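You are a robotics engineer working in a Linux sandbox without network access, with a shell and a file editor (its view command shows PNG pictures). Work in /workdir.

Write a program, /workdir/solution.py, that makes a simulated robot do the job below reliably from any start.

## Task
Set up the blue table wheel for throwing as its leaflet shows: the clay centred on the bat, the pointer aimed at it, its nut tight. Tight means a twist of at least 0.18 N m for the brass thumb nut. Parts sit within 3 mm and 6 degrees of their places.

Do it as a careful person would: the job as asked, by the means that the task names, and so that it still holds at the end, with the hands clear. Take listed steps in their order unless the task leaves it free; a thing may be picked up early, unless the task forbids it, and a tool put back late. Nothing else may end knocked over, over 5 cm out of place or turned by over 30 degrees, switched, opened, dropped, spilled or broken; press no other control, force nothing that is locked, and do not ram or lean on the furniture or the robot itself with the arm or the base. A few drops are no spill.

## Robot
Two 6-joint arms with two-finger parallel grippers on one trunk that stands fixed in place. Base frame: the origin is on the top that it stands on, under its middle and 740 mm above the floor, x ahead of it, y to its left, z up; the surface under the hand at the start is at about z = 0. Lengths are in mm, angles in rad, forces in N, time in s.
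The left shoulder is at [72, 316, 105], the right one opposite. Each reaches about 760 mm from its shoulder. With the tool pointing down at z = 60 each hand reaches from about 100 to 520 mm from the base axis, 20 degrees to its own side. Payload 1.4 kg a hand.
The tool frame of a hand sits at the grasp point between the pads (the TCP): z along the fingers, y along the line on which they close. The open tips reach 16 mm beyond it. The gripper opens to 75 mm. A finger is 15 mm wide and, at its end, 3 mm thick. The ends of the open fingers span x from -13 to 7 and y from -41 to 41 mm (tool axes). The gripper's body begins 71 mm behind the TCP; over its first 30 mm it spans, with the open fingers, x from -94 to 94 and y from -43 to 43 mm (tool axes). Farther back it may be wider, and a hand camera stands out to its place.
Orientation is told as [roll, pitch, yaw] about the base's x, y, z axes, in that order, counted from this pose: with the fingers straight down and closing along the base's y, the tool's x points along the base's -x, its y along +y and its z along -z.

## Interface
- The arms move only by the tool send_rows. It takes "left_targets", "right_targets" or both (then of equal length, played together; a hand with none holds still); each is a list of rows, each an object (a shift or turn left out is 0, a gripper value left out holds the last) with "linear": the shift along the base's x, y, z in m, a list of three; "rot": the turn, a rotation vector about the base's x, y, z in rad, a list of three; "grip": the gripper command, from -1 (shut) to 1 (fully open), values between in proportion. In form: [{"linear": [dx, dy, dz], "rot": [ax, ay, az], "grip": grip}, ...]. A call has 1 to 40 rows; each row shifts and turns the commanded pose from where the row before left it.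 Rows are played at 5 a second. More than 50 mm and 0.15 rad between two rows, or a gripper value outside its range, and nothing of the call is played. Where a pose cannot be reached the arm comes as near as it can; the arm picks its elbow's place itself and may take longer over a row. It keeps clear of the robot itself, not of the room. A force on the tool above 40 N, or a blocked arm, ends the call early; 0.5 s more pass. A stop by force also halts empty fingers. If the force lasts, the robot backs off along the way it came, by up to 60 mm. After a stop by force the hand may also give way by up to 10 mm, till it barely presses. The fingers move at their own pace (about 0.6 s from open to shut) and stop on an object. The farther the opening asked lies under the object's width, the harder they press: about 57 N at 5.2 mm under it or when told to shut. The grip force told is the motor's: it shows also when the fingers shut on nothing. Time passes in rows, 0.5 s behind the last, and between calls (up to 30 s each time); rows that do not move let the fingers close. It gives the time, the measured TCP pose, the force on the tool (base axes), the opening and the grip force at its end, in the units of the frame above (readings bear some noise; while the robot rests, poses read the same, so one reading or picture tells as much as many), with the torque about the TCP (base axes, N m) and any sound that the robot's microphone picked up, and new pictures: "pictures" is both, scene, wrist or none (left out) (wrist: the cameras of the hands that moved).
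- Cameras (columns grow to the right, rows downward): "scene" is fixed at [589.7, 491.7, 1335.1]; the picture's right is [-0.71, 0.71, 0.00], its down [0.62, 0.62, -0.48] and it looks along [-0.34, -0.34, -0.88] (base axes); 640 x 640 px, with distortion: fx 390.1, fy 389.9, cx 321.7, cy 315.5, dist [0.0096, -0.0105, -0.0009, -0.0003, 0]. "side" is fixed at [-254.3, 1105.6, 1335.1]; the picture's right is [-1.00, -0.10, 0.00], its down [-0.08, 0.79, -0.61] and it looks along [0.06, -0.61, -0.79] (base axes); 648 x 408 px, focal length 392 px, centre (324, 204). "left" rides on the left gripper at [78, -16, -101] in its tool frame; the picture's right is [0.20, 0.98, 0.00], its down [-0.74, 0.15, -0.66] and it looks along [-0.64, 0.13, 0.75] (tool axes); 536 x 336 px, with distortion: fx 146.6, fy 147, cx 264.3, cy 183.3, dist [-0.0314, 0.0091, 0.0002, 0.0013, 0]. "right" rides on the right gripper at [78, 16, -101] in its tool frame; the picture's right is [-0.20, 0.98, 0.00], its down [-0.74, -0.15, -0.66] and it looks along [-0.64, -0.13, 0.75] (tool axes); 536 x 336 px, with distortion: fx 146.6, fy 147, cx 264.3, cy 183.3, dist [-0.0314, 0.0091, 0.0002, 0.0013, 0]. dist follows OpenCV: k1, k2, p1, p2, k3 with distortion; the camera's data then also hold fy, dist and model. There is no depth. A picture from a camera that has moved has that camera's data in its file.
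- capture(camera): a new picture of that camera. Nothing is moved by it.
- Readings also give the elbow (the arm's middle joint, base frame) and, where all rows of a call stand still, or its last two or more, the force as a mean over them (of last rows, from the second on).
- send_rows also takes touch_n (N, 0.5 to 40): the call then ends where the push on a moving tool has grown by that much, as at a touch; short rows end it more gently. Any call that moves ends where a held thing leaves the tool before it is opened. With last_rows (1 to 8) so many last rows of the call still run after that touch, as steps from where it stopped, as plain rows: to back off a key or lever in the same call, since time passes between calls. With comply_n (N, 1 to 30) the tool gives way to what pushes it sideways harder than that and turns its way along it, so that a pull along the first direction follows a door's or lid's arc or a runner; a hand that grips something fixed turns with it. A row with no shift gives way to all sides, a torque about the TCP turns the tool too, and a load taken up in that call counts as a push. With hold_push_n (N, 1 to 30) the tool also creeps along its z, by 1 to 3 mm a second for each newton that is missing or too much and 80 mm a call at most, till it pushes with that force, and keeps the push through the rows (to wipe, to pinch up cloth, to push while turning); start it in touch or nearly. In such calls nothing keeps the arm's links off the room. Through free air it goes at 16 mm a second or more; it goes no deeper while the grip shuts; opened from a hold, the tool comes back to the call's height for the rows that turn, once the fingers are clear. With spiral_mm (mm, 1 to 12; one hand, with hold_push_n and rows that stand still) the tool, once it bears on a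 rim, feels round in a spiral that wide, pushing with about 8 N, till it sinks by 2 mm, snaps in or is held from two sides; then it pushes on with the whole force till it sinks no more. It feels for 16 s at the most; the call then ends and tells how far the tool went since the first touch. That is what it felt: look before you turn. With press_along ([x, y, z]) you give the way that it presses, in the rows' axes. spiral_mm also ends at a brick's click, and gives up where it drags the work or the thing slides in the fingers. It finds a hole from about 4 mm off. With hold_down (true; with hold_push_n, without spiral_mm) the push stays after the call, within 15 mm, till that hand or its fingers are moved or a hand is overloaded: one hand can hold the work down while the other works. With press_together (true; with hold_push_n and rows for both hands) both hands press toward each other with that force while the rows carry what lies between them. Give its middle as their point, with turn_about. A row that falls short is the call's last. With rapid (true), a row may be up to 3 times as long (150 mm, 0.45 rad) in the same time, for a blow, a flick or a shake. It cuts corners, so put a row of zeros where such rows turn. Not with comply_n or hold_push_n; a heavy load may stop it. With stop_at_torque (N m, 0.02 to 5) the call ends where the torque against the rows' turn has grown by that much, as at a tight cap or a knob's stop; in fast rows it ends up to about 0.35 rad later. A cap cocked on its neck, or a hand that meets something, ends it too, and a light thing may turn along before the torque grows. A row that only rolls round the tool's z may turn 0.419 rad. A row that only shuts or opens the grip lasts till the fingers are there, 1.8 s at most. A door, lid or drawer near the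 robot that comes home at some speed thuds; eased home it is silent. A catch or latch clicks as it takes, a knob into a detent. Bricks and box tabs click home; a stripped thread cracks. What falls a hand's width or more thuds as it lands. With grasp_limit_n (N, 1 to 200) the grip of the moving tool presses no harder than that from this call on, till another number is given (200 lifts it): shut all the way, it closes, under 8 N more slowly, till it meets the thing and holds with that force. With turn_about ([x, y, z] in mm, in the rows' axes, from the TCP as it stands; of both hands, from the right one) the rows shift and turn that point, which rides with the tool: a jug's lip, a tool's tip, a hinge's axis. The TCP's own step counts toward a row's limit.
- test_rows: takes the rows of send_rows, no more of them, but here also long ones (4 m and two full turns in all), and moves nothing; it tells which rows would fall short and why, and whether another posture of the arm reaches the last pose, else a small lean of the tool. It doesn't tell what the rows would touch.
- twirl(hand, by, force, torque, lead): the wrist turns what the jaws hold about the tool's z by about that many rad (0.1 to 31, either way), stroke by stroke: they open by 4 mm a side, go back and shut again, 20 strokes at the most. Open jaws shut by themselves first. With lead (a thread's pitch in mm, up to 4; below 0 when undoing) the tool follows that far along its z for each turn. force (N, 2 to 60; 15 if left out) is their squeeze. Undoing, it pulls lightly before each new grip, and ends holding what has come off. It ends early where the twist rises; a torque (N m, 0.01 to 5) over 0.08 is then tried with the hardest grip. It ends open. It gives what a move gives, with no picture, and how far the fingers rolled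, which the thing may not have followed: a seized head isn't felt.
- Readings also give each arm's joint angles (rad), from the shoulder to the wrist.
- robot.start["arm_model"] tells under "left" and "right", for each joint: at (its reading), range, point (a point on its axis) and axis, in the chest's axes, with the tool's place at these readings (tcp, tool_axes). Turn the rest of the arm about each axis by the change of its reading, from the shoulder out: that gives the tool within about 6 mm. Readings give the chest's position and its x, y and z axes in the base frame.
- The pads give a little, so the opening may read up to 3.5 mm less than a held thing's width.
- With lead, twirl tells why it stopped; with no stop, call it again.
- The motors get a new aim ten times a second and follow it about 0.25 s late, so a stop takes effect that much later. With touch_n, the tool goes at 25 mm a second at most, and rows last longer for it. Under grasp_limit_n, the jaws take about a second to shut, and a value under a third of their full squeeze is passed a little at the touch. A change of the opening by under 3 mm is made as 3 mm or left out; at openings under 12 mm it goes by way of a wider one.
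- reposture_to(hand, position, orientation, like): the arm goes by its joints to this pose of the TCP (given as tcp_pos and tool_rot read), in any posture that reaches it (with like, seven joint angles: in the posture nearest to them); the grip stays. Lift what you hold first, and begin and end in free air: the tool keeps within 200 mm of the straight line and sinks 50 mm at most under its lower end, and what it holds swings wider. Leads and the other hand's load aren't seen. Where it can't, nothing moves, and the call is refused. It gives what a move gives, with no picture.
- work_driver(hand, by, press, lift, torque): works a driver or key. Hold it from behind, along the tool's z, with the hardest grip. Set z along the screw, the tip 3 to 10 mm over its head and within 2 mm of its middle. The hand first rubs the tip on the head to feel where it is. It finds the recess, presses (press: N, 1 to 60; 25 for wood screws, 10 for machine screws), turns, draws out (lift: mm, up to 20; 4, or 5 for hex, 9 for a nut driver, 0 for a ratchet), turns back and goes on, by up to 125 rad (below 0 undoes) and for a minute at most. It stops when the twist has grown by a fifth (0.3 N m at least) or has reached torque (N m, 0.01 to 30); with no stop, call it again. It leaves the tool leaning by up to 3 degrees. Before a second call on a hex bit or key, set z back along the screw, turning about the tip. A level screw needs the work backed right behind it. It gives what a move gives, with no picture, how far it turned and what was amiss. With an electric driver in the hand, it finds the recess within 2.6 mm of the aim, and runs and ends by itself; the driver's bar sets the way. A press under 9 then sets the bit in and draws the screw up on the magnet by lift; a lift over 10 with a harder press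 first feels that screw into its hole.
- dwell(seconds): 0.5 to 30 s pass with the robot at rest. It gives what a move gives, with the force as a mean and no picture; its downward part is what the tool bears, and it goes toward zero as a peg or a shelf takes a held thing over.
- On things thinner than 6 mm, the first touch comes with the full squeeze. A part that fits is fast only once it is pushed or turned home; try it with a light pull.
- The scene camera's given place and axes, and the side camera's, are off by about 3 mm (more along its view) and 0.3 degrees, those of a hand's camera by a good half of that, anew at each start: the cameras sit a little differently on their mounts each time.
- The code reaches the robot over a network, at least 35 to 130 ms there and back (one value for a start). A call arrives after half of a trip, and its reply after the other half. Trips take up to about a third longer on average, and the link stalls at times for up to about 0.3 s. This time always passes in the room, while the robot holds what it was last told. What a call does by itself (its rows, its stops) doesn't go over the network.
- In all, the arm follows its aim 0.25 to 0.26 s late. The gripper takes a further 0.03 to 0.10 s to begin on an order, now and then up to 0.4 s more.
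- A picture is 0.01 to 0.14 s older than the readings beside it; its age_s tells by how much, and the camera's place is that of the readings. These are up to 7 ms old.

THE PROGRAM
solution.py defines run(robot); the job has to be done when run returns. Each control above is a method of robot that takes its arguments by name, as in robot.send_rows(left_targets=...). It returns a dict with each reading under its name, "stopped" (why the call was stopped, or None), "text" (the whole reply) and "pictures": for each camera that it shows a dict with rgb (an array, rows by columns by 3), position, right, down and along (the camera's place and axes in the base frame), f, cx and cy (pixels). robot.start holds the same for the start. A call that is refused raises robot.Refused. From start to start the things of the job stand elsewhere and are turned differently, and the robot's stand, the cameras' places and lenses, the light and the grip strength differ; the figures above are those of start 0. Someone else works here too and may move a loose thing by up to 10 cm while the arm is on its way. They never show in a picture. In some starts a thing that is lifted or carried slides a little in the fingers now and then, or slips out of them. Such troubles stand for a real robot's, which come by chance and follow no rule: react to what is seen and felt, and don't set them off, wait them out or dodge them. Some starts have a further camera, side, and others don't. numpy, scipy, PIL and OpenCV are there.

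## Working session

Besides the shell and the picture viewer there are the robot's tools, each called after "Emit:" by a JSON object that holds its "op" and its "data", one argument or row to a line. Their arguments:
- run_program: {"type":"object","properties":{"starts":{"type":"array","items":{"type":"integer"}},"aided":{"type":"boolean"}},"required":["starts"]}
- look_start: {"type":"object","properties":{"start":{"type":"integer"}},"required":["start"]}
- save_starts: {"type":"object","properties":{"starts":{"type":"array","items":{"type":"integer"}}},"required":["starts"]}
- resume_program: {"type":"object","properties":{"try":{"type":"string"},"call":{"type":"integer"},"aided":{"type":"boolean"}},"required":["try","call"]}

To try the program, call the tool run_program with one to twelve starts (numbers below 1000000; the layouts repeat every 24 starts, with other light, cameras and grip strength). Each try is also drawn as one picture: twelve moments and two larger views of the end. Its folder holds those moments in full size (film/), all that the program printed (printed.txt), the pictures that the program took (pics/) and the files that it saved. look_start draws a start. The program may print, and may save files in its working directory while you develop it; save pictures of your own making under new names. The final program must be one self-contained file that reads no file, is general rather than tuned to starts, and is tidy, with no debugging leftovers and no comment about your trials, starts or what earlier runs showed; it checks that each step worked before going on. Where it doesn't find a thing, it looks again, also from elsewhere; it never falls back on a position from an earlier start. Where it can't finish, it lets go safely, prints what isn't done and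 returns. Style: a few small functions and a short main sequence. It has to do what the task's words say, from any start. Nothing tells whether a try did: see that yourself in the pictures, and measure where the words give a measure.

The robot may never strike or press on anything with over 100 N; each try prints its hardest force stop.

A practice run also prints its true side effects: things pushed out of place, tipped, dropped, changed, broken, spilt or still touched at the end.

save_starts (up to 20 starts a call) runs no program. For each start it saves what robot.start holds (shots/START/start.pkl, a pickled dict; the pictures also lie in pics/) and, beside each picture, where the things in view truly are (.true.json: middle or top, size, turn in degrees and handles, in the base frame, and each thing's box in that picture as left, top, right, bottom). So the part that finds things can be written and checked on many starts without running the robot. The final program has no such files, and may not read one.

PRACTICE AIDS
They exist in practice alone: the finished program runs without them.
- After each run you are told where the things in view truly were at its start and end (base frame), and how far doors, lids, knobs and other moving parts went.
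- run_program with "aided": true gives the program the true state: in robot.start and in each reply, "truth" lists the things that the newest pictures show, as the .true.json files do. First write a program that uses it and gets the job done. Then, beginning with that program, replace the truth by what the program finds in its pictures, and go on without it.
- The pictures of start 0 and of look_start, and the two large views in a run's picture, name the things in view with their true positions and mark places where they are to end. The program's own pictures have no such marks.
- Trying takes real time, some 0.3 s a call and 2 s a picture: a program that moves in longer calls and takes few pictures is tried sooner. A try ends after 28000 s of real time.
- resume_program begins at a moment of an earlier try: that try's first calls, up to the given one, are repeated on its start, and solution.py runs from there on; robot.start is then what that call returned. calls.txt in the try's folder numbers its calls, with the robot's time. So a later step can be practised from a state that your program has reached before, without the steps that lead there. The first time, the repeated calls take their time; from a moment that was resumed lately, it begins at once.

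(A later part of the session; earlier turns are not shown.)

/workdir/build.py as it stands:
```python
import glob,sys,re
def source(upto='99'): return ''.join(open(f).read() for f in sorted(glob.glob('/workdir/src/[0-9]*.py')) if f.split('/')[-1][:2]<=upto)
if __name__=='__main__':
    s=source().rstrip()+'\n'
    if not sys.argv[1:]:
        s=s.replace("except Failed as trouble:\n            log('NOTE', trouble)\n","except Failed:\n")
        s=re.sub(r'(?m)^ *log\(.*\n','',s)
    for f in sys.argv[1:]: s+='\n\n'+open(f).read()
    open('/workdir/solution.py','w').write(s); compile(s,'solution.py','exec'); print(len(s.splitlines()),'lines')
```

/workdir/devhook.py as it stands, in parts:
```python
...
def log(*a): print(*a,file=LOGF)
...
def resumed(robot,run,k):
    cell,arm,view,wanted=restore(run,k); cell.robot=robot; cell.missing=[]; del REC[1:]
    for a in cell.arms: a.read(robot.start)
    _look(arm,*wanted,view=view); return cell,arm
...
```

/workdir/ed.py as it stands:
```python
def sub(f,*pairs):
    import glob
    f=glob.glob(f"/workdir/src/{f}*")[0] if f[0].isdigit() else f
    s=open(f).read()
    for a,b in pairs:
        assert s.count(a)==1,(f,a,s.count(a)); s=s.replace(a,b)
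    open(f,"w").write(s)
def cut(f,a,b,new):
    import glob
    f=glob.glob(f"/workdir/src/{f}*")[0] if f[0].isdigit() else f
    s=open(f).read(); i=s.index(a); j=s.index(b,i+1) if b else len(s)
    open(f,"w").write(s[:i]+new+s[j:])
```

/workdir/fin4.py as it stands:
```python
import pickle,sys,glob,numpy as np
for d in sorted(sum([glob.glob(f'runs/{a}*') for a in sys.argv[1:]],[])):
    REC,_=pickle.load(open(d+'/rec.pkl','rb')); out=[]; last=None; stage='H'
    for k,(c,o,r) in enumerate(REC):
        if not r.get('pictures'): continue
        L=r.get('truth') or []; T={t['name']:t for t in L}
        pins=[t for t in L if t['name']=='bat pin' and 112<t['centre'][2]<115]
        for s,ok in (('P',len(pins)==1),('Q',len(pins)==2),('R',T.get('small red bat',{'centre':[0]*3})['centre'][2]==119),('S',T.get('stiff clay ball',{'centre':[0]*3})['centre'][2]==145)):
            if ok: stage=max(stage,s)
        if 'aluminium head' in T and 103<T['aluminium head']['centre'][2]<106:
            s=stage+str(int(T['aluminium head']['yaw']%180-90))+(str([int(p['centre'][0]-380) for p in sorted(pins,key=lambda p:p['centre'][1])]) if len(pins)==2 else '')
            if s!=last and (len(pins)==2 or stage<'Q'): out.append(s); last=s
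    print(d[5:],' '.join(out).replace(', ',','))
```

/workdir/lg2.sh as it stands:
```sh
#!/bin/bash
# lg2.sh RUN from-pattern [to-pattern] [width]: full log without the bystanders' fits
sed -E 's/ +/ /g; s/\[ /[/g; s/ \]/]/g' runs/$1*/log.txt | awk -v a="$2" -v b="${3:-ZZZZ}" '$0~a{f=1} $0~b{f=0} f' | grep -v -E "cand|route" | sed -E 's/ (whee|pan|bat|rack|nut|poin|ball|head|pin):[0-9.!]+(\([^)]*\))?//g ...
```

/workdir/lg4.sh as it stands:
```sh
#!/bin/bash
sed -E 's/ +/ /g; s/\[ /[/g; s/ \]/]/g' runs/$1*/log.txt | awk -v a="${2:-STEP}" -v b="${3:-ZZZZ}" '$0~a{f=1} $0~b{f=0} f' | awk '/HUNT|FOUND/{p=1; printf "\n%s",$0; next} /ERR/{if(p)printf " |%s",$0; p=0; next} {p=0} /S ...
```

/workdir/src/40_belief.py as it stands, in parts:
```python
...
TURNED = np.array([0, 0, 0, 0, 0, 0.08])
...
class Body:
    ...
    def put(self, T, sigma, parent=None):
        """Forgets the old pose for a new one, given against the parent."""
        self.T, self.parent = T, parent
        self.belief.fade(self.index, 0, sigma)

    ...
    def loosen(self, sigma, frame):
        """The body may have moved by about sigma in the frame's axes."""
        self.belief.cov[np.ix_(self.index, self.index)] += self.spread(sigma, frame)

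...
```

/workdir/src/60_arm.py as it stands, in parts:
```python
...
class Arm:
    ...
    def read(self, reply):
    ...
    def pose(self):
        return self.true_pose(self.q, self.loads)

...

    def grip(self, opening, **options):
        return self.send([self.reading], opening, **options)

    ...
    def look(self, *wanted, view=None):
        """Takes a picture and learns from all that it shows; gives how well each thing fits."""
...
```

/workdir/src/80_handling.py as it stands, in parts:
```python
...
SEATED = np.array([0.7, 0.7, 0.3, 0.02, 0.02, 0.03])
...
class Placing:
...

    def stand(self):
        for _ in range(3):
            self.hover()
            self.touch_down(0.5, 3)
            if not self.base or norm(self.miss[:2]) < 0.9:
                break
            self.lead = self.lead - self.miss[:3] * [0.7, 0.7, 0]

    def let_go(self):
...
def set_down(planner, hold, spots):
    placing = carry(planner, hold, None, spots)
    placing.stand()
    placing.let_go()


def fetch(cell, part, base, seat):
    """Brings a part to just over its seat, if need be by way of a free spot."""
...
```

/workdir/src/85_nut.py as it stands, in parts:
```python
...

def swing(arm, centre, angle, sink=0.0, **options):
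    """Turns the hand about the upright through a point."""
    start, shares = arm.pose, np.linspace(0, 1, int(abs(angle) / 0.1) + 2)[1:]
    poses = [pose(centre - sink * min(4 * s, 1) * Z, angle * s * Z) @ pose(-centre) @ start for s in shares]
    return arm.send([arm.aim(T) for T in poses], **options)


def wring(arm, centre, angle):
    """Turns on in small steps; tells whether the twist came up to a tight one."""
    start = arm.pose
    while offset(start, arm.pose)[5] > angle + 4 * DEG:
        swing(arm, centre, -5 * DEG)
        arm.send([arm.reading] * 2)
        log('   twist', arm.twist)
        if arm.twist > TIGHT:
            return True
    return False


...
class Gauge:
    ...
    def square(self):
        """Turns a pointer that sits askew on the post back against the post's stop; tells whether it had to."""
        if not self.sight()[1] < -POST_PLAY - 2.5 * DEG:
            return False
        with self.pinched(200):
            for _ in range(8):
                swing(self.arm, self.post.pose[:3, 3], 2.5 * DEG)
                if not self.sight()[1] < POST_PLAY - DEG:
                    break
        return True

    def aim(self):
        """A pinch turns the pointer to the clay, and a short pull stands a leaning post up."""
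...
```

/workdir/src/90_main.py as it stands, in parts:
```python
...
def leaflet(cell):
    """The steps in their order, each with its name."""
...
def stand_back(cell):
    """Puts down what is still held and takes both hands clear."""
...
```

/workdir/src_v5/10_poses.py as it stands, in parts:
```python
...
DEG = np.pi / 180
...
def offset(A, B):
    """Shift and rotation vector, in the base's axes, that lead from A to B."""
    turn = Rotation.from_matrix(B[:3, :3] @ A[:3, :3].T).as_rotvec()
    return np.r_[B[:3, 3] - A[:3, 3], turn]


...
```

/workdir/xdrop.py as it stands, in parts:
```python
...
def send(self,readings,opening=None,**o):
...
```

```bash
cd /workdir; python - <<'E'
from ed import *
import re
cut('85','def swing(','def wring(','')
s=open('src/85_nut.py').read(); s=s.replace('swing(self.arm, ','self.arm.swing(').replace('swing(arm, ','arm.swing('); open('src/85_nut.py','w').write(s)
sub('60',("    def grip(self, opening, **options):",'''    def swing(self, centre, angle, sink=0.0, **options):
        """Turns the hand about the upright through a point."""
        start, shares = self.pose, np.linspace(0, 1, int(abs(angle) / 0.1) + 2)[1:]
        poses = [pose(centre - sink * min(4 * s, 1) * Z, angle * s * Z) @ pose(-centre) @ start for s in shares]
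        return self.send([self.aim(T) for T in poses], **options)

    def grip(self, opening, **options):'''))
sub('80',("    def stand(self):",'''    def true_up(self):
        """Turns a base that was pushed round within its play back, by the part that sits on it."""
        for _ in range(2):
            turn = offset(self.base.T, self.base.local)[5]
            log('   TRUE', turn / DEG)
            if abs(turn) > 1.2 * DEG:
                self.arm.swing(self.base.pose[:3, 3], -1.2 * np.clip(turn, -0.05, 0.05), touch_n=10)
                self.base.loosen(TURNED / 2, self.base.pose)
                self.look()

    def stand(self):'''),
("""                placing.stand()
            placing.let_go()
        except Lost""","""                placing.stand()
            if part.name == 'bat':
                placing.true_up()
            placing.let_go()
        except Lost"""))
E
sed -n 1,45p src/85_nut.py | grep -n "swing"; cat xdrop.py; grep -n "STEP bat" -A12 runs/037_start106/log.txt | cut -c1-100
```

```text
27:        arm.swing(centre, -5 * DEG)
DROP=dict(left=None,done={}); _send=Arm.send; _grasped=grasped; DICE=np.random.default_rng(START+1000)
def grasped(hold,part):
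    _grasped(hold,part); DROP['left']=None
    if DROP['done'].get(part,0)<1: DROP['left']=int(DICE.integers(3,22)); DROP['done'][part]=DROP['done'].get(part,0)+1
def send(self,readings,opening=None,**o):
    if self.held and DROP['left'] is not None and 'pictures' not in o:
        j=DROP['left']
        if j<len(readings):
            rows=rows_along([self.reading,*(list(readings)+[readings[-1]]*3)[:j+3]],None); rows[j]['grip']=grip_for(self.opening+16); DROP['left']=None
            r=self.call('send_rows',**{self.side+'_targets':rows}); log('NOTE DROP',self.held[0].name,self.pose[:3,3].round())
            raise Lost(self.held[0],'slipped out of the fingers')
        DROP['left']-=len(readings)
    return _send(self,readings,opening,**o)
Arm.send=send
def go(robot):
    cell=Cell(robot); wake(cell); survey(cell); steps=leaflet(cell)
    for name in list(steps)[:10]:
        log('STEP',name)
        try: steps[name]()
        except Failed as e:
            log('FAILED',e); print('FAILED',name,e); stand_back(cell)
            if name in('head','bat','post'): break
    stand_back(cell)
340:STEP bat
341-PLAN bat left 0.73 False [-69.5   3.8  19.  113.4 113.4 -25.1]
342-   route 0.91 170.0
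343-195 t372.4 l n34  at [412.8  14.9  80.5] want [  35.2 -158.7  -86.5] lag [-1.7  1.1  1.1] F [ 0.
344-   look196 l [ 0.1  0.1  0.1 -0.1  0.1  0.1] BAT:0.77 whee:0.53 pan:0.27 pan:0.85 rest:0.42 rack
345-      ERR bat [-0.7 -1.  -0.4  0.1  0. ]
346-197 t374.6 l n1 {'touch_n': 10} at [414.7  13.   79.7] want [ 0.7 -1.3 -1.5] lag [ 1.1 -0.7  0.6
347-   look198 l [-0.3 -0.2  0.3 -0.1  0.  -0. ] BAT:0.75 whee:0.26 pan:0.06 rest:0.51 rack:0.88 pos
348-      ERR bat [-0.7 -1.  -0.4  0.1  0. ]
349-199 t377.1 l n3 {'touch_n': 10} at [412.4  14.7  63.3] want [ -1.2   1.1 -15.6] lag [-1.2  0.8 -
350-200 t377.9 l n1 {'touch_n': 10} at [412.9  13.7  64.2] want [ 0.9 -0.6  1. ] lag [-0.4 -0.4 -0.1
351-   look201 l [-0. -0.  0.  0. -0.  0.] BAT:0.79 rack:0.91 post:0.89 ball:0.76
352-      ERR bat [-0.6 -1.  -0.4  0.1  0. ]
```

```bash
cd /workdir; grep -n "swing" src/85_nut.py; cat > x13.py <<'E'
def go(robot):
    cell,arm=resumed(robot,'037_start106',196); steps=leaflet(cell); steps['bat'](); stand_back(cell)
E
python build.py devhook.py x13.py
```

```text
27:        arm.swing(centre, -5 * DEG)
55:            snug = bool(arm.swing(centre, angle, 1.5, stop_at_torque=0.2)['stopped'])
64:        arm.swing(centre, -offset(start, arm.pose)[5])
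109:                self.arm.swing(self.post.pose[:3, 3], 2.5 * DEG)
1968 lines
```

Emit:
{"op": "resume_program", "data": {
  "try": "037_start106",
  "call": 196,
  "aided": true
}}

```text
start 106: the program ran to its end; ended at 427 s after 38 calls; force stops 0; side effects: none; picture: runs/042_start106/film.png
truly, at the start (base frame, mm): splash pan half middle [311.0, 441.0, 20.0], turned 4.0 degrees; splash pan half middle [343.0, 593.0, 20.0], turned 3.0 degrees; aluminium head middle [261.0, 6.0, 10.0], turned -90.0 degrees; small red bat middle [486.0, 9.0, 33.0], turned -90.0 degrees; stiff clay ball middle [232.0, -165.0, 22.0], turned -87.0 degrees; bat pin middle [356.0, -148.0, 29.0], turned -103.0 degrees; bat pin middle [400.0, -158.0, 29.0], turned -103.0 degrees; gauge post middle [448.0, -169.0, 72.0], turned -103.0 degrees; gauge pointer middle [487.0, 434.0, 8.0], turned -68.0 degrees; brass thumb nut middle [526.0, -176.0, 7.0], turned -117.0 degrees; banded barrel middle [360.0, -360.0, 37.0], turned -90.0 degrees; blue bar die middle [416.0, -270.0, 5.0], turned -90.0 degrees; red strap die middle [338.0, -270.0, 5.0], turned -90.0 degrees; clay slug middle [475.0, -355.0, 24.0], turned -90.0 degrees; white piston middle [495.0, -270.0, 19.0], turned -90.0 degrees; pin rack middle [405.0, -159.0, 15.0], turned -103.0 degrees
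truly, at the end (base frame, mm): splash pan half middle [319.0, 229.0, 86.0], turned 90.0 degrees; splash pan half middle [442.0, 230.0, 86.0], turned -90.0 degrees; aluminium head middle [380.0, 230.0, 104.0], turned -92.0 degrees; small red bat middle [380.0, 230.0, 119.0], turned -93.0 degrees; stiff clay ball middle [232.0, -165.0, 22.0], turned -87.0 degrees; bat pin middle [383.0, 288.0, 113.0], turned -76.0 degrees; bat pin middle [377.0, 172.0, 113.0], turned -94.0 degrees; gauge post middle [448.0, -169.0, 72.0], turned -103.0 degrees; gauge pointer middle [487.0, 434.0, 8.0], turned -68.0 degrees; brass thumb nut middle [526.0, -176.0, 7.0], turned -117.0 degrees; banded barrel middle [360.0, -360.0, 37.0], turned -90.0 degrees; die ring middle [265.0, -360.0, 7.0], turned -90.0 degrees; clay slug middle [475.0, -355.0, 24.0], turned -90.0 degrees; red strap die middle [338.0, -270.0, 5.0], turned -90.0 degrees; table wheel middle [380.0, 230.0, 56.0], turned -90.0 degrees; yellow coil die middle [260.0, -270.0, 5.0], turned -90.0 degrees
```

```bash
cd /workdir; ./lg2.sh 042 "." ZZZ 170 | cut -c1-170 | tail -28; python fin4.py 042; python build.py devhook.py xdrop.py
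```

```text
 ERR bat [-0.4 -0.2 0.3 0.5 1.] head [-0. 0.1 0.5 0.2 0.]
22 t400.6 l n2 {'touch_n': 15} at [308.2 232.4 149.] want [0.4 -0.5 -6.5] lag [0.8 0.2 1.1] F [1.7 -0.1 -0.8] M [-0.01, 0.1, -0.02] w 16.6 55.0 
23 t401.4 l n1 {'touch_n': 15} at [307.8 231.7 147.7] want [-0.6 -0.1 -0.8] lag [0.2 -0.6 -0.5] F [1.2 0.3 -0.1] M [0.0, 0.08, -0.02] w 16.6 55.0 
24 t402.3 l n1 {'touch_n': 15} at [307.5 232.4 147.1] want [-0.3 0.3 0.1] lag [-0.1 0.4 -0.7] F [1.7 -0.6 0.5] M [0.03, 0.11, 0.03] w 16.6 55.1 
 look25 l [0.1 0.4 -0.1 -0. 0. 0.1] BAT*:0.72 HEAD:0.78
 ERR bat [0.2 -0.5 0.1 0.4 1.] head [0.3 0.3 0.5 0.3 0.]
26 t406.1 l n9 {'touch_n': np.int64(5)} at [307.4 232.9 132.8] want [-0.3 -0.4 -17.7] lag [-0.1 0.5 3.4] F [-0.8 0.5 0.6] M [0.03, 0.05, -0.07] w 16.3 54.6 @ 9 (left hand
 look27 l [-0. -0. -0. -0. -0. -0.] BAT*:0.75 HEAD:0.62
 ERR bat [0.3 -0.1 -0.1 0.6 1.] head [0.2 0.2 0.5 0.9 1.]
 left [0.29 0.54 -0.08]
 TRUE 2.75592053062969
28 t408.2 l n1 {'touch_n': 10} at [307.5 236. 132.9] want [0.1 4.2 -0.1] lag [-0.1 -0.9 0.] F [-1.6 -0.2 0.6] M [0.05, -0.03, 0.0] w 16.3 54.9 
 look29 l [-0.3 -0.1 0.1 -0. 0. -0.1] BAT*:0.75 HEAD:0.65
 ERR bat [-0. 0.4 -0.2 0.4 1.] head [0.2 0.2 0.5 1.1 1.]
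 TRUE 2.864893911362742
30 t410.2 l n1 {'touch_n': 10} at [307.3 240.7 133.3] want [0.3 4.4 -0.1] lag [-0.3 0.6 0.2] F [-0.2 -0.9 -1.] M [0.05, 0.08, 0.05] w 16.3 54.6 
 look31 l [-0.2 -0.2 -0.1 -0. 0. -0.1] BAT*:0.75 HEAD:0.70([0.1 0. -0.]1.9)
 ERR bat [-0.4 -0.1 -0.1 0.4 1.] head [0.3 0.3 0.5 1.1 1.]
 SEAT [-0.53 0.52 -0.07 0.28 0.74 -4.36]
32 t412.6 l n1 at [307.4 240.2 133.6] want [0. 0. 0.] lag [0.1 -0.2 0.1] F [0.3 0.2 0.5] M [0.0, 0.05, 0.02] w 32.6 0.1 
33 t414.0 l n4 at [309. 240.5 164.7] want [0.3 0. 32.] lag [1.1 0.4 -1.2] F [-1.4 -0.4 -1.6] M [0.03, -0.03, -0.01] w 32.6 0.1 
 look34 l [-0.3 0.4 -0.2 0. 0.1 0.1] BAT:0.79([-0.7 0.4 -0.2]2.9) HEAD:0.86([1.1 -0.2 0.1]2.3)
 ERR bat [1.1 0.1 -0.2 0.7 0.] head [1.6 -0.2 0.6 0.7 0.]
 FREE [-0.69 0.39 -0.21 -0.01 0.12 -2.85]
35 t416.1 r n1 at [328.9 -423.6 242.1] want [0. 0. 0.] lag [0. 0. 0.] F [-0.6 -1.2 0.2] M [0.03, -0.02, -0.01] w 75.1 0.0 
36 t417.1 l n1 at [309. 240.9 164.4] want [0. 0. 0.] lag [0.2 0. -0.1] F [-1.4 0.1 -1.] M [0.02, 0.0, 0.0] w 38.5 0.0 
37 t425.8 l n40 at [329.6 425.5 243.9] want [21.3 186. 79.2] lag [0.4 -0. 1.4] F [0.4 0.1 0.1] M [0.02, 0.0, 0.0] w 38.5 0.0 
38 t426.6 l n1 at [329.6 425.6 243.9] want [-0. 0. 0.] lag [0. 0.1 -0.] F [-0.3 -1.1 -0.7] M [0.0, 0.01, 0.02] w 38.5 0.0 
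042_start106 Q3[3,-3] R2[3,-2] R0[0,0] R-2[-3,3]
1989 lines
```

```bash
cd /workdir; python - <<'E'
from ed import *
cut('80','        for _ in range(2):\n            turn = offset(self.base.T','    def stand(self):','''        base = self.base
        turn = offset(base.parent.pose @ base.T @ self.seat, self.part.pose)[5]
        log('   TRUE', turn / DEG)
        if abs(turn) > 1.4 * DEG:
            self.arm.swing(base.pose[:3, 3], -1.2 * np.clip(turn, -0.05, 0.05), touch_n=10)
            base.put(base.T, SEATED / 2, base.parent)
            self.look()

''')
E
python build.py devhook.py xdrop.py
```

```text
1989 lines
```

Emit:
{"op": "run_program", "data": {
  "starts": [107,109,112,115],
  "aided": true
}}

```text
start 107: the program crashed; ended at 951 s after 309 calls; force stops 0; side effects: none; picture: runs/043_start107/film.png
truly, at the start (base frame, mm): splash pan half middle [332.0, 439.0, 20.0], turned 2.0 degrees; splash pan half middle [370.0, 592.0, 20.0], turned -5.0 degrees; aluminium head middle [317.0, -14.0, 10.0], turned -89.0 degrees; small red bat middle [494.0, 3.0, 33.0], turned -90.0 degrees; stiff clay ball middle [274.0, -164.0, 22.0], turned -65.0 degrees; bat pin middle [353.0, -145.0, 29.0], turned -99.0 degrees; bat pin middle [398.0, -152.0, 29.0], turned -99.0 degrees; gauge post middle [447.0, -160.0, 72.0], turned -99.0 degrees; gauge pointer middle [509.0, 434.0, 8.0], turned -113.0 degrees; brass thumb nut middle [575.0, -156.0, 7.0], turned -67.0 degrees; banded barrel middle [360.0, -360.0, 37.0], turned -90.0 degrees; blue bar die middle [416.0, -270.0, 5.0], turned -90.0 degrees; red strap die middle [338.0, -270.0, 5.0], turned -90.0 degrees; clay slug middle [475.0, -355.0, 24.0], turned -90.0 degrees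; white piston middle [495.0, -270.0, 19.0], turned -90.0 degrees; pin rack middle [403.0, -153.0, 15.0], turned -99.0 degrees
truly, at the end (base frame, mm): splash pan half middle [442.0, 231.0, 86.0], turned -90.0 degrees; splash pan half middle [319.0, 230.0, 86.0], turned 90.0 degrees; aluminium head middle [336.0, 15.0, 10.0], turned -95.0 degrees; small red bat middle [494.0, 3.0, 33.0], turned -90.0 degrees; stiff clay ball middle [274.0, -164.0, 22.0], turned -65.0 degrees; bat pin middle [353.0, -145.0, 29.0], turned -99.0 degrees; bat pin middle [398.0, -152.0, 29.0], turned -99.0 degrees; gauge post middle [447.0, -160.0, 72.0], turned -99.0 degrees; gauge pointer middle [509.0, 434.0, 8.0], turned -113.0 degrees; brass thumb nut middle [575.0, -156.0, 7.0], turned -67.0 degrees; banded barrel middle [360.0, -360.0, 37.0], turned -90.0 degrees; table wheel middle [380.0, 230.0, 56.0], turned -90.0 degrees; die ring middle [265.0, -360.0, 7.0], turned -90.0 degrees; bat rest middle [494.0, 3.0, 14.0], turned -90.0 degrees; clay slug middle [475.0, -355.0, 24.0], turned -90.0 degrees; red strap die middle [338.0, -270.0, 5.0], turned -90.0 degrees
e, seat)
  File "solution.py", line 1654, in fetch
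    return carry(planner, hold, base, [seat])
  File "solution.py", line 1634, in carry
    placing.arrive()
    ~~~~~~~~~~~~~~^^
  File "solution.py", line 1534, in arrive
    self.arm.travel(self.tool(self.rim + 16))
    ~~~~~~~~~~~~~~~^^^^^^^^^^^^^^^^^^^^^^^^^^
  File "solution.py", line 794, in travel
    stopped = self.send([self.chain.frames(q)[6] for q in self.route(T, opening)[1:]], opening)['stopped']
              ~~~~~~~~~^^^^^^^^^^^^^^^^^^^^^^^^^^^^^^^^^^^^^^^^^^^^^^^^^^^^^^^^^^^^^^^^^^^^^^^^
  File "solution.py", line 1977, in send
    raise Lost(self.held[0],'slipped out of the fingers')
<run_path>.Lost: the head slipped out of the fingers

During handling of the above exception, another exception occurred:

Traceback (most recent call last):
  File "solution.py", line 1948, in run
    try: go(robot)
         ~~^^^^^^^
  File "solution.py", line 1985, in go
    try: steps[name]()
         ~~~~~~~~~~~^^
  File "solution.py", line 1863, in <lambda>
    'head': lambda: install(cell, head, wheel, pose(94.3 * Z)),
                    ~~~~~~~^^^^^^^^^^^^^^^^^^^^^^^^^^^^^^^^^^^
  File "solution.py", line 1706, in install
    find_again(cell, lost.thing, seats * (lost.thing is part))
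    ~~~~~~~~~~^^^^^^^^^^^^^^^^^^^^^^^^^^^^^^^^^^^^^^^^^^^^^^^^
  File "solution.py", line 1961, in find_again
    _find(cell,part,seats); log('   FOUND',part.name,show(part.pose)); truth_log(cell.arms[0],[part])
    ~~~~~^^^^^^^^^^^^^^^^^
  File "solution.py", line 1445, in find_again
    look_round(cell, point, reach, 100 + 1.5 * reach, views, 3)
    ~~~~~~~~~~^^^^^^^^^^^^^^^^^^^^^^^^^^^^^^^^^^^^^^^^^^^^^^^^^
  File "solution.py", line 1388, in look_round
    views.append(arm.snapshot(*loose_round(cell, point)))
                 ~~~~~~~~~~~~^^^^^^^^^^^^^^^^^^^^^^^^^^^
  File "solution.py", line 905, in snapshot
    self.look(*wanted, view=view)
    ~~~~~~~~~^^^^^^^^^^^^^^^^^^^^
  File "solution.py", line 1933, in look
    truth_log(self,wanted)
    ~~~~~~~~~^^^^^^^^^^^^^
  File "solution.py", line 1939, in truth_log
    e=[f'{b.name} {truth_error(b,W[0],tr,START)}' for b in wanted if b.name!='wheel']
                   ~~~~~~~~~~~^^^^^^^^^^^^^^^^^
  File "<string>", line 52, in truth_error
KeyError: 'rest'

start 109: the program crashed; ended at 667 s after 282 calls; force stops 0; side effects: none; picture: runs/043_start109/film.png
truly, at the start (base frame, mm): splash pan half middle [384.0, 354.0, 20.0], turned 4.0 degrees; splash pan half middle [380.0, 499.0, 20.0], turned 0.0 degrees; aluminium head middle [263.0, -112.0, 10.0], turned -90.0 degrees; small red bat middle [498.0, -102.0, 33.0], turned -90.0 degrees; stiff clay ball middle [250.0, -258.0, 22.0], turned -80.0 degrees; bat pin middle [347.0, -280.0, 29.0], turned -66.0 degrees; bat pin middle [388.0, -262.0, 29.0], turned -66.0 degrees; gauge post middle [433.0, -241.0, 72.0], turned -66.0 degrees; gauge pointer middle [556.0, 266.0, 8.0], turned -99.0 degrees; brass thumb nut middle [636.0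, -198.0, 7.0], turned -65.0 degrees; pin rack middle [392.0, -260.0, 15.0], turned -66.0 degrees; blue bar die middle [416.0, -370.0, 5.0], turned -90.0 degrees; red strap die middle [338.0, -370.0, 5.0], turned -90.0 degrees; white piston middle [495.0, -370.0, 19.0], turned -90.0 degrees; banded barrel middle [360.0, -460.0, 37.0], turned -90.0 degrees; table wheel middle [380.0, 130.0, 56.0], turned -90.0 degrees
truly, at the end (base frame, mm): splash pan half middle [319.0, 130.0, 86.0], turned 90.0 degrees; splash pan half middle [442.0, 129.0, 86.0], turned -90.0 degrees; aluminium head middle [380.0, 130.0, 104.0], turned -88.0 degrees; small red bat middle [498.0, -102.0, 33.0], turned -90.0 degrees; stiff clay ball middle [250.0, -258.0, 22.0], turned -80.0 degrees; bat pin middle [382.0, 73.0, 113.0], turned 139.0 degrees; bat pin middle [363.0, -181.0, 6.0], turned -84.0 degrees; gauge post middle [434.0, -241.0, 72.0], turned -66.0 degrees; gauge pointer middle [556.0, 266.0, 8.0], turned -99.0 degrees; brass thumb nut middle [636.0, -198.0, 7.0], turned -65.0 degrees; bat rest middle [498.0, -102.0, 14.0], turned -90.0 degrees; pin rack middle [393.0, -259.0, 15.0], turned -66.0 degrees; table wheel middle [380.0, 130.0, 56.0], turned -90.0 degrees; red strap die middle [338.0, -370.0, 5.0], turned -90.0 degrees; blue bar die middle [416.0, -370.0, 5.0], turned -90.0 degrees; yellow coil die middle [260.0, -370.0, 5.0], turned -90.0 degrees
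y", line 1654, in fetch
    return carry(planner, hold, base, [seat])
  File "solution.py", line 1634, in carry
    placing.arrive()
    ~~~~~~~~~~~~~~^^
  File "solution.py", line 1534, in arrive
    self.arm.travel(self.tool(self.rim + 16))
    ~~~~~~~~~~~~~~~^^^^^^^^^^^^^^^^^^^^^^^^^^
  File "solution.py", line 794, in travel
    stopped = self.send([self.chain.frames(q)[6] for q in self.route(T, opening)[1:]], opening)['stopped']
              ~~~~~~~~~^^^^^^^^^^^^^^^^^^^^^^^^^^^^^^^^^^^^^^^^^^^^^^^^^^^^^^^^^^^^^^^^^^^^^^^^
  File "solution.py", line 1977, in send
    raise Lost(self.held[0],'slipped out of the fingers')
<run_path>.Lost: the pin slipped out of the fingers

During handling of the above exception, another exception occurred:

Traceback (most recent call last):
  File "solution.py", line 1948, in run
    try: go(robot)
         ~~^^^^^^^
  File "solution.py", line 1985, in go
    try: steps[name]()
         ~~~~~~~~~~~^^
  File "solution.py", line 1865, in <lambda>
    'second pin': lambda: install(cell, pins[1], head, pose((0, -58.1, 20))),
                          ~~~~~~~^^^^^^^^^^^^^^^^^^^^^^^^^^^^^^^^^^^^^^^^^^^
  File "solution.py", line 1706, in install
    find_again(cell, lost.thing, seats * (lost.thing is part))
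    ~~~~~~~~~~^^^^^^^^^^^^^^^^^^^^^^^^^^^^^^^^^^^^^^^^^^^^^^^^
  File "solution.py", line 1961, in find_again
    _find(cell,part,seats); log('   FOUND',part.name,show(part.pose)); truth_log(cell.arms[0],[part])
    ~~~~~^^^^^^^^^^^^^^^^^
  File "solution.py", line 1445, in find_again
    look_round(cell, point, reach, 100 + 1.5 * reach, views, 3)
    ~~~~~~~~~~^^^^^^^^^^^^^^^^^^^^^^^^^^^^^^^^^^^^^^^^^^^^^^^^^
  File "solution.py", line 1388, in look_round
    views.append(arm.snapshot(*loose_round(cell, point)))
                 ~~~~~~~~~~~~^^^^^^^^^^^^^^^^^^^^^^^^^^^
  File "solution.py", line 905, in snapshot
    self.look(*wanted, view=view)
    ~~~~~~~~~^^^^^^^^^^^^^^^^^^^^
  File "solution.py", line 1933, in look
    truth_log(self,wanted)
    ~~~~~~~~~^^^^^^^^^^^^^
  File "solution.py", line 1939, in truth_log
    e=[f'{b.name} {truth_error(b,W[0],tr,START)}' for b in wanted if b.name!='wheel']
                   ~~~~~~~~~~~^^^^^^^^^^^^^^^^^
  File "<string>", line 52, in truth_error
KeyError: 'rest'

start 112: the program crashed; ended at 693 s after 278 calls; force stops 0; side effects: none; picture: runs/043_start112/film.png
truly, at the start (base frame, mm): splash pan half middle [293.0, 341.0, 20.0], turned 4.0 degrees; splash pan half middle [379.0, 493.0, 20.0], turned 0.0 degrees; aluminium head middle [317.0, -95.0, 10.0], turned -88.0 degrees; small red bat middle [494.0, -111.0, 33.0], turned -94.0 degrees; stiff clay ball middle [196.0, -193.0, 22.0], turned -92.0 degrees; bat pin middle [355.0, -286.0, 29.0], turned -88.0 degrees; bat pin middle [400.0, -284.0, 29.0], turned -88.0 degrees; gauge post middle [450.0, -283.0, 72.0], turned -88.0 degrees; gauge pointer middle [555.0, 246.0, 8.0], turned -93.0 degrees; brass thumb nut middle [635.0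, -212.0, 7.0], turned -91.0 degrees; pin rack middle [405.0, -284.0, 15.0], turned -88.0 degrees; blue bar die middle [416.0, -370.0, 5.0], turned -90.0 degrees; red strap die middle [338.0, -370.0, 5.0], turned -90.0 degrees; white piston middle [495.0, -370.0, 19.0], turned -90.0 degrees; banded barrel middle [360.0, -460.0, 37.0], turned -90.0 degrees; table wheel middle [380.0, 130.0, 56.0], turned -90.0 degrees
truly, at the end (base frame, mm): splash pan half middle [319.0, 129.0, 86.0], turned 90.0 degrees; splash pan half middle [441.0, 129.0, 86.0], turned -90.0 degrees; aluminium head middle [380.0, 130.0, 104.0], turned -90.0 degrees; small red bat middle [494.0, -111.0, 33.0], turned -94.0 degrees; stiff clay ball middle [196.0, -193.0, 22.0], turned -92.0 degrees; bat pin middle [334.0, -255.0, 6.0], turned -116.0 degrees; bat pin middle [401.0, -284.0, 29.0], turned -88.0 degrees; gauge post middle [451.0, -283.0, 72.0], turned -88.0 degrees; gauge pointer middle [555.0, 246.0, 8.0], turned -93.0 degrees; brass thumb nut middle [635.0, -212.0, 7.0], turned -91.0 degrees; pin rack middle [406.0, -284.0, 15.0], turned -88.0 degrees; bat rest middle [494.0, -111.0, 14.0], turned -94.0 degrees; red strap die middle [338.0, -370.0, 5.0], turned -90.0 degrees; blue bar die middle [416.0, -370.0, 5.0], turned -90.0 degrees; white piston middle [495.0, -370.0, 19.0], turned -90.0 degrees; yellow coil die middle [260.0, -370.0, 5.0], turned -90.0 degrees
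on.py", line 1654, in fetch
    return carry(planner, hold, base, [seat])
  File "solution.py", line 1634, in carry
    placing.arrive()
    ~~~~~~~~~~~~~~^^
  File "solution.py", line 1534, in arrive
    self.arm.travel(self.tool(self.rim + 16))
    ~~~~~~~~~~~~~~~^^^^^^^^^^^^^^^^^^^^^^^^^^
  File "solution.py", line 794, in travel
    stopped = self.send([self.chain.frames(q)[6] for q in self.route(T, opening)[1:]], opening)['stopped']
              ~~~~~~~~~^^^^^^^^^^^^^^^^^^^^^^^^^^^^^^^^^^^^^^^^^^^^^^^^^^^^^^^^^^^^^^^^^^^^^^^^
  File "solution.py", line 1977, in send
    raise Lost(self.held[0],'slipped out of the fingers')
<run_path>.Lost: the pin slipped out of the fingers

During handling of the above exception, another exception occurred:

Traceback (most recent call last):
  File "solution.py", line 1948, in run
    try: go(robot)
         ~~^^^^^^^
  File "solution.py", line 1985, in go
    try: steps[name]()
         ~~~~~~~~~~~^^
  File "solution.py", line 1864, in <lambda>
    'first pin': lambda: install(cell, pins[0], head, pose((0, 58.1, 20))),
                         ~~~~~~~^^^^^^^^^^^^^^^^^^^^^^^^^^^^^^^^^^^^^^^^^^
  File "solution.py", line 1706, in install
    find_again(cell, lost.thing, seats * (lost.thing is part))
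    ~~~~~~~~~~^^^^^^^^^^^^^^^^^^^^^^^^^^^^^^^^^^^^^^^^^^^^^^^^
  File "solution.py", line 1961, in find_again
    _find(cell,part,seats); log('   FOUND',part.name,show(part.pose)); truth_log(cell.arms[0],[part])
    ~~~~~^^^^^^^^^^^^^^^^^
  File "solution.py", line 1445, in find_again
    look_round(cell, point, reach, 100 + 1.5 * reach, views, 3)
    ~~~~~~~~~~^^^^^^^^^^^^^^^^^^^^^^^^^^^^^^^^^^^^^^^^^^^^^^^^^
  File "solution.py", line 1388, in look_round
    views.append(arm.snapshot(*loose_round(cell, point)))
                 ~~~~~~~~~~~~^^^^^^^^^^^^^^^^^^^^^^^^^^^
  File "solution.py", line 905, in snapshot
    self.look(*wanted, view=view)
    ~~~~~~~~~^^^^^^^^^^^^^^^^^^^^
  File "solution.py", line 1933, in look
    truth_log(self,wanted)
    ~~~~~~~~~^^^^^^^^^^^^^
  File "solution.py", line 1939, in truth_log
    e=[f'{b.name} {truth_error(b,W[0],tr,START)}' for b in wanted if b.name!='wheel']
                   ~~~~~~~~~~~^^^^^^^^^^^^^^^^^
  File "<string>", line 52, in truth_error
KeyError: 'rest'

start 115: the program crashed; ended at 476 s after 208 calls; force stops 0; side effects: none; picture: runs/043_start115/film.png
truly, at the start (base frame, mm): splash pan half middle [390.0, 349.0, 20.0], turned 1.0 degrees; splash pan half middle [385.0, 495.0, 20.0], turned 0.0 degrees; aluminium head middle [303.0, -110.0, 10.0], turned -80.0 degrees; small red bat middle [498.0, -102.0, 33.0], turned -90.0 degrees; stiff clay ball middle [174.0, -243.0, 22.0], turned -99.0 degrees; bat pin middle [368.0, -266.0, 29.0], turned -107.0 degrees; bat pin middle [411.0, -279.0, 29.0], turned -107.0 degrees; gauge post middle [459.0, -293.0, 72.0], turned -107.0 degrees; gauge pointer middle [546.0, 410.0, 8.0], turned -86.0 degrees; brass thumb nut middle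 [635.0, -146.0, 7.0], turned -80.0 degrees; pin rack middle [416.0, -280.0, 15.0], turned -107.0 degrees; blue bar die middle [416.0, -370.0, 5.0], turned -90.0 degrees; red strap die middle [338.0, -370.0, 5.0], turned -90.0 degrees; white piston middle [495.0, -370.0, 19.0], turned -90.0 degrees; table wheel middle [380.0, 130.0, 56.0], turned -90.0 degrees; banded barrel middle [360.0, -460.0, 37.0], turned -90.0 degrees
truly, at the end (base frame, mm): splash pan half middle [319.0, 129.0, 86.0], turned 90.0 degrees; splash pan half middle [441.0, 131.0, 86.0], turned -90.0 degrees; aluminium head middle [380.0, 130.0, 104.0], turned -90.0 degrees; small red bat middle [498.0, -102.0, 33.0], turned -90.0 degrees; stiff clay ball middle [174.0, -243.0, 22.0], turned -99.0 degrees; bat pin middle [411.0, -206.0, 6.0], turned -42.0 degrees; bat pin middle [411.0, -279.0, 29.0], turned -107.0 degrees; gauge post middle [459.0, -293.0, 72.0], turned -107.0 degrees; gauge pointer middle [546.0, 410.0, 8.0], turned -86.0 degrees; brass thumb nut middle [635.0, -146.0, 7.0], turned -80.0 degrees; pin rack middle [416.0, -280.0, 15.0], turned -107.0 degrees; bat rest middle [498.0, -102.0, 14.0], turned -90.0 degrees; blue bar die middle [416.0, -370.0, 5.0], turned -90.0 degrees; red strap die middle [338.0, -370.0, 5.0], turned -90.0 degrees; white piston middle [495.0, -370.0, 19.0], turned -90.0 degrees; yellow coil die middle [260.0, -370.0, 5.0], turned -90.0 degrees
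on.py", line 1654, in fetch
    return carry(planner, hold, base, [seat])
  File "solution.py", line 1634, in carry
    placing.arrive()
    ~~~~~~~~~~~~~~^^
  File "solution.py", line 1534, in arrive
    self.arm.travel(self.tool(self.rim + 16))
    ~~~~~~~~~~~~~~~^^^^^^^^^^^^^^^^^^^^^^^^^^
  File "solution.py", line 794, in travel
    stopped = self.send([self.chain.frames(q)[6] for q in self.route(T, opening)[1:]], opening)['stopped']
              ~~~~~~~~~^^^^^^^^^^^^^^^^^^^^^^^^^^^^^^^^^^^^^^^^^^^^^^^^^^^^^^^^^^^^^^^^^^^^^^^^
  File "solution.py", line 1977, in send
    raise Lost(self.held[0],'slipped out of the fingers')
<run_path>.Lost: the pin slipped out of the fingers

During handling of the above exception, another exception occurred:

Traceback (most recent call last):
  File "solution.py", line 1948, in run
    try: go(robot)
         ~~^^^^^^^
  File "solution.py", line 1985, in go
    try: steps[name]()
         ~~~~~~~~~~~^^
  File "solution.py", line 1864, in <lambda>
    'first pin': lambda: install(cell, pins[0], head, pose((0, 58.1, 20))),
                         ~~~~~~~^^^^^^^^^^^^^^^^^^^^^^^^^^^^^^^^^^^^^^^^^^
  File "solution.py", line 1706, in install
    find_again(cell, lost.thing, seats * (lost.thing is part))
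    ~~~~~~~~~~^^^^^^^^^^^^^^^^^^^^^^^^^^^^^^^^^^^^^^^^^^^^^^^^
  File "solution.py", line 1961, in find_again
    _find(cell,part,seats); log('   FOUND',part.name,show(part.pose)); truth_log(cell.arms[0],[part])
    ~~~~~^^^^^^^^^^^^^^^^^
  File "solution.py", line 1445, in find_again
    look_round(cell, point, reach, 100 + 1.5 * reach, views, 3)
    ~~~~~~~~~~^^^^^^^^^^^^^^^^^^^^^^^^^^^^^^^^^^^^^^^^^^^^^^^^^
  File "solution.py", line 1388, in look_round
    views.append(arm.snapshot(*loose_round(cell, point)))
                 ~~~~~~~~~~~~^^^^^^^^^^^^^^^^^^^^^^^^^^^
  File "solution.py", line 905, in snapshot
    self.look(*wanted, view=view)
    ~~~~~~~~~^^^^^^^^^^^^^^^^^^^^
  File "solution.py", line 1933, in look
    truth_log(self,wanted)
    ~~~~~~~~~^^^^^^^^^^^^^
  File "solution.py", line 1939, in truth_log
    e=[f'{b.name} {truth_error(b,W[0],tr,START)}' for b in wanted if b.name!='wheel']
                   ~~~~~~~~~~~^^^^^^^^^^^^^^^^^
  File "<string>", line 52, in truth_error
KeyError: 'rest'
```

```bash
cd /workdir; sed -i "s/for b in wanted if b.name!='wheel'\]/for b in wanted if b.name in CENTRE]/" devhook.py; cat > lg5.sh <<'E'
#!/bin/bash
./lg4.sh "$@" | grep -v -E "FOUND" | sed -E 's/(PLAN [a-z]+ [a-z]+ [-0-9.]+ [A-Za-z]+).*/\1/; s/NOTE the ([a-z]+) slipped out of the fingers//' | grep -v '^$' | cut -c1-135
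E
chmod +x lg5.sh; for s in 107 109 112 115; do echo "=== $s"; ./lg5.sh 043_start$s; done; python build.py devhook.py xdrop.py
```

```text
=== 107
STEP first pan half
PLAN pan left 0.9 False
NOTE DROP pan [339. 366. 188.]
 HUNT pan 3 [357. 312. 0.] 50 -> 0.28 [379.3 234.8 66.5 -0.1 0. 89.9] 15s | ERR pan [-2.5 -172. 35.3 0. 42.]
 HUNT pan 3 [357. 312. 0.] 110 -> 0.28 [379. 236.2 65.5 0.4 0.8 89.3] 17s | ERR pan [-2.6 -172. 35.3 0.9 42.]
 HUNT pan 3 [371. 418. 0.] 25 -> 0.45 [362.5 533.9 2.5 -1.1 1.1 -111.6] 9s | ERR pan [51.1 -85.1 1.1 1.5 0.]
 HUNT pan 5 [420. 511. 0.] 8 -> 0.41 [359.4 530.7 2.1 -0.1 0.1 -92.2] 16s | ERR pan [52.4 -64.9 1.8 0.3 0.]
 HUNT pan 3 [376. 405. 0.] 25 -> 0.32 [379.6 371.3 67.5 0.1 -0.1 -129.6] 12s | ERR pan [112. -79.8 36.4 0.1 42.]
 HUNT pan 3 [340. 429. 0.] 25 -> 0.82 [314.4 348.4 77.4 -42.1 -3.2 -8.5] 9s | ERR pan [-0.9 0. 0.5 42.1 42.]
 HUNT pan 5 [324. 407. 0.] 8 -> 0.84 [315.3 348.3 77.4 -42.1 -3.1 -8.6] 13s | ERR pan [-0.8 -0. 0.5 42. 42.]
NOTE neither hand can take the pan to its place
 HUNT pan 3 [325. 407. 0.] 50 -> 0.87 [365.2 536.9 -0.1 0. -0.1 -4.7] 10s | ERR pan [-0.9 2.6 0.1 0.1 0.]
 HUNT pan 5 [370. 598. 0.] 8 -> 0.77 [366.1 538.1 -0.9 -0.2 -0.4 -4.] 11s | ERR pan [-0.8 3.3 -0.8 0.3 0.]
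PLAN pan left -0.06 False
STEP second pan half
PLAN pan left 0.64 False
NOTE the pan is not where it was
 HUNT pan 3 [371. 596. 0.] 50 -> 0 [309. 816.7 14.8 4.5 5.6 -123.5] 5s | ERR pan [37.1 366.8 -15.3 5.9 38.]
 HUNT pan 3 [371. 596. 0.] 110 -> 0 [309. 816.7 14.8 4.5 5.6 -123.5] 4s | ERR pan [37.1 366.8 -15.3 5.9 38.]
 HUNT pan 3 [371. 418. 0.] 25 -> 0.42 [348.9 421.3 100.1 -12.4 4.1 -150.2] 9s | ERR pan [59.7 -46.5 66.1 9.7 38.]
 HUNT pan 5 [382. 368. 0.] 8 -> 0.59 [317.4 353.3 72.2 -32.5 -24.5 -71.3] 15s | ERR pan [53.8 -34.9 29.5 37.9 38.]
PLAN pan left 0.49 False
NOTE the pan was missed by the fingers
 HUNT pan 3 [377. 379. 0.] 50 -> 0.54 [383.4 234.3 66.9 0.7 -1.9 -18.] 11s | ERR pan [79.9 58.8 1.7 1.9 0.]
 HUNT pan 5 [402. 293. 0.] 8 -> 0.46 [371.6 229.2 68.9 -0. -0.1 -24.6] 14s | ERR pan [75.7 50.9 2.6 0.1 0.]
 HUNT pan 3 [377. 379. 0.] 110 -> 0.84 [318.3 353.7 70.3 -37.8 -1.6 -4.] 7s | ERR pan [-0.1 0.4 0.6 37.7 38.]
 HUNT pan 5 [323. 414. 0.] 8 -> 0.86 [317.8 353.5 70.5 -37.8 -1.5 -4.1] 13s | ERR pan [-0.1 0.3 0.8 37.8 38.]
PLAN pan left 0.64 False
NOTE the pan was missed by the fingers
 HUNT pan 3 [322. 414. 0.] 50 -> 0.89 [300.4 373.8 0.1 -0.1 0.1 -2.4] 7s | ERR pan [-0.8 0.3 0.1 0.2 0.]
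 HUNT pan 5 [303. 435. 0.] 8 -> 0.89 [300.3 373.8 0. -0.1 0.1 -2.5] 6s | ERR pan [-0.7 0.3 -0.1 0.2 0.]
PLAN pan left 0.62 False
NOTE DROP pan [327. 478. 253.]
 HUNT pan 3 [364. 415. 0.] 50 -> 0.87 [323.9 387.9 -0.8 -0.1 0.1 -12.8] 9s | ERR pan [-0.2 1.9 -0.9 0.1 0.]
 HUNT pan 5 [338. 448. 0.] 8 -> 0.88 [323.7 387.9 -0.3 -0.1 -0.1 -13.2] 10s | ERR pan [-0.1 1.7 -0.4 0.1 0.]
PLAN pan left 0.64 False
STEP head
PLAN head left 0.73 False
NOTE DROP head [377. 99. 174.]
=== 109
STEP first pan half
PLAN pan left 0.84 False
NOTE DROP pan [406. 316. 165.]
 HUNT pan 3 [395. 254. 0.] 50 -> 0.85 [386.9 261.1 -0.2 -0. -0.1 -3.4] 16s | ERR pan [-0.5 0.2 -0.1 0.2 0.]
 HUNT pan 5 [391. 322. 0.] 8 -> 0.87 [387. 261.3 -0.1 -0.1 -0. -3.4] 19s | ERR pan [-0.5 0.4 -0.1 0.2 0.]
PLAN pan left 0.84 False
STEP second pan half
PLAN pan left 0.7 False
NOTE DROP pan [345. 535. 112.]
 HUNT pan 3 [405. 491. 0.] 50 -> 0.85 [378.2 438.8 0.3 0. -0.1 -4.] 13s | ERR pan [0.6 0.6 0.3 0.2 0.]
 HUNT pan 5 [382. 500. 0.] 8 -> 0.84 [377.7 439.2 0.3 -0. -0.1 -4.] 11s | ERR pan [-0.1 1. 0.2 0.2 0.]
PLAN pan left 0.7 False
STEP head
PLAN head left 1.0 False
NOTE DROP head [383. 117. 182.]
 HUNT head 3 [383. 114. 0.] 50 -> 0.92 [387.1 53.6 97.5 -0.2 4.5 -178.5] 10s | ERR head [-0.2 -0.6 0.5 2.9 3.]
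 HUNT head 5 [387. 53. 0.] 8 -> 0.9 [387. 53.8 97.7 -0.3 4.5 -178.5] 10s | ERR head [-0.3 -0.4 0.6 2.9 3.]
PLAN head left 0.96 False
STEP first pin
PLAN pin right 0.83 False
NOTE DROP pin [353. -274. 89.]
 HUNT pin 3 [357. -272. 0.] 50 -> 0.61 [331.2 -277.9 35.7 -125.7 3.5 125.6] 6s | ERR pin [1.2 0.5 0. 89.7 91.]
 HUNT pin 5 [332. -278. 0.] 8 -> 0.64 [329.6 -279.8 36.7 -125.7 3.4 125.7] 6s | ERR pin [-0.4 -1.4 1. 89.7 91.]
PLAN pin right 0.4 True
PLAN pin right 0.86 False
STEP second pin
PLAN pin right 0.67 False
NOTE DROP pin [394. -126. 383.]
=== 112
STEP first pan half
PLAN pan left 0.84 False
NOTE DROP pan [331. 395. 90.]
 HUNT pan 3 [300. 339. 0.] 50 -> 0.84 [311.1 272.7 0.3 -0.2 -0.1 8.6] 18s | ERR pan [0.4 1.6 0.4 0.1 0.]
 HUNT pan 5 [302. 334. 0.] 8 -> 0.85 [311.7 272.6 -0.2 -0.1 0. 8.9] 17s | ERR pan [0.6 1.4 -0. 0.1 0.]
PLAN pan left 0.84 False
STEP second pan half
PLAN pan left 0.7 False
NOTE DROP pan [385. 504. 145.]
 HUNT pan 3 [434. 450. 0.] 50 -> 0.85 [400.1 418. 0.5 -0.1 -0. -2.] 14s | ERR pan [1.1 0.7 0.6 0.1 0.]
 HUNT pan 5 [402. 479. 0.] 8 -> 0.82 [399.5 418.6 0.3 -0.1 -0. -1.9] 12s | ERR pan [0.6 1.1 0.5 0. 0.]
PLAN pan left 0.7 False
STEP head
PLAN head right 0.83 False
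NOTE no clear way for the right arm
NOTE DROP head [283. -103. 54.]
 HUNT head 3 [282. -101. 0.] 50 -> 0.93 [295. -88.5 -0.3 -0. 0. 179.] 6s | ERR head [-0.8 -1.4 -0.3 0.1 0.]
 HUNT head 5 [295. -88. 0.] 8 -> 0.93 [295. -88.2 -0.1 -0.1 -0. -1.] 7s | ERR head [-0.8 -0.9 -0.2 0.1 0.]
PLAN head right 0.83 False
NOTE no clear way for the right arm
 HUNT head 3 [280. -105. 0.] 50 -> 0.94 [280.8 -104.6 -0.2 -0. 0.2 179.8] 5s | ERR head [-0.9 -1.2 -0.3 0.1 0.]
 HUNT head 5 [281. -105. 0.] 8 -> 0.94 [280.7 -104.5 0.1 -0. 0.2 179.8] 5s | ERR head [-1. -1.1 0. 0.1 0.]
PLAN head left 1.0 False
STEP first pin
PLAN pin right 0.83 False
NOTE DROP pin [408. -192. 125.]
=== 115
STEP first pan half
PLAN pan left 0.84 False
NOTE DROP pan [425. 404. 55.]
 HUNT pan 3 [387. 352. 0.] 50 -> 0.83 [397.1 290.2 0.1 -0.1 -0.1 4.7] 16s | ERR pan [-0.5 0.8 -0. 0.1 0.]
 HUNT pan 5 [392. 351. 0.] 8 -> 0.84 [397. 291. 0.1 -0.1 -0.1 4.6] 21s | ERR pan [-0.3 1. -0.2 0.1 0.]
PLAN pan left 0.84 False
STEP second pan half
PLAN pan left 0.7 False
NOTE DROP pan [326. 539. 86.]
 HUNT pan 3 [389. 502. 0.] 50 -> 0.8 [381.7 437.1 0.1 -0.2 -0.2 -0.9] 9s | ERR pan [0.1 2.1 -0. 0.1 0.]
 HUNT pan 5 [383. 499. 0.] 8 -> 0.79 [382.2 436.9 -0.3 -0.1 -0.1 -0.4] 17s | ERR pan [0. 2. -0.4 0. 0.]
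PLAN pan left 0.7 False
STEP head
PLAN head left 1.0 False
 HUNT head 3 [301. -108. 0.] 50 -> 0.92 [303.2 -118.5 -0.1 -0. -0. 9.] 6s | ERR head [-1.4 -0.8 -0.5 0.1 0.]
 HUNT head 5 [303. -119. 0.] 8 -> 0.94 [302.8 -118.6 0. -0. -0. 8.9] 6s | ERR head [-1.5 -0.9 -0.4 0.1 0.]
PLAN head left 1.0 False
STEP first pin
PLAN pin right 0.67 False
NOTE DROP pin [417. -155. 138.]
1989 lines
```

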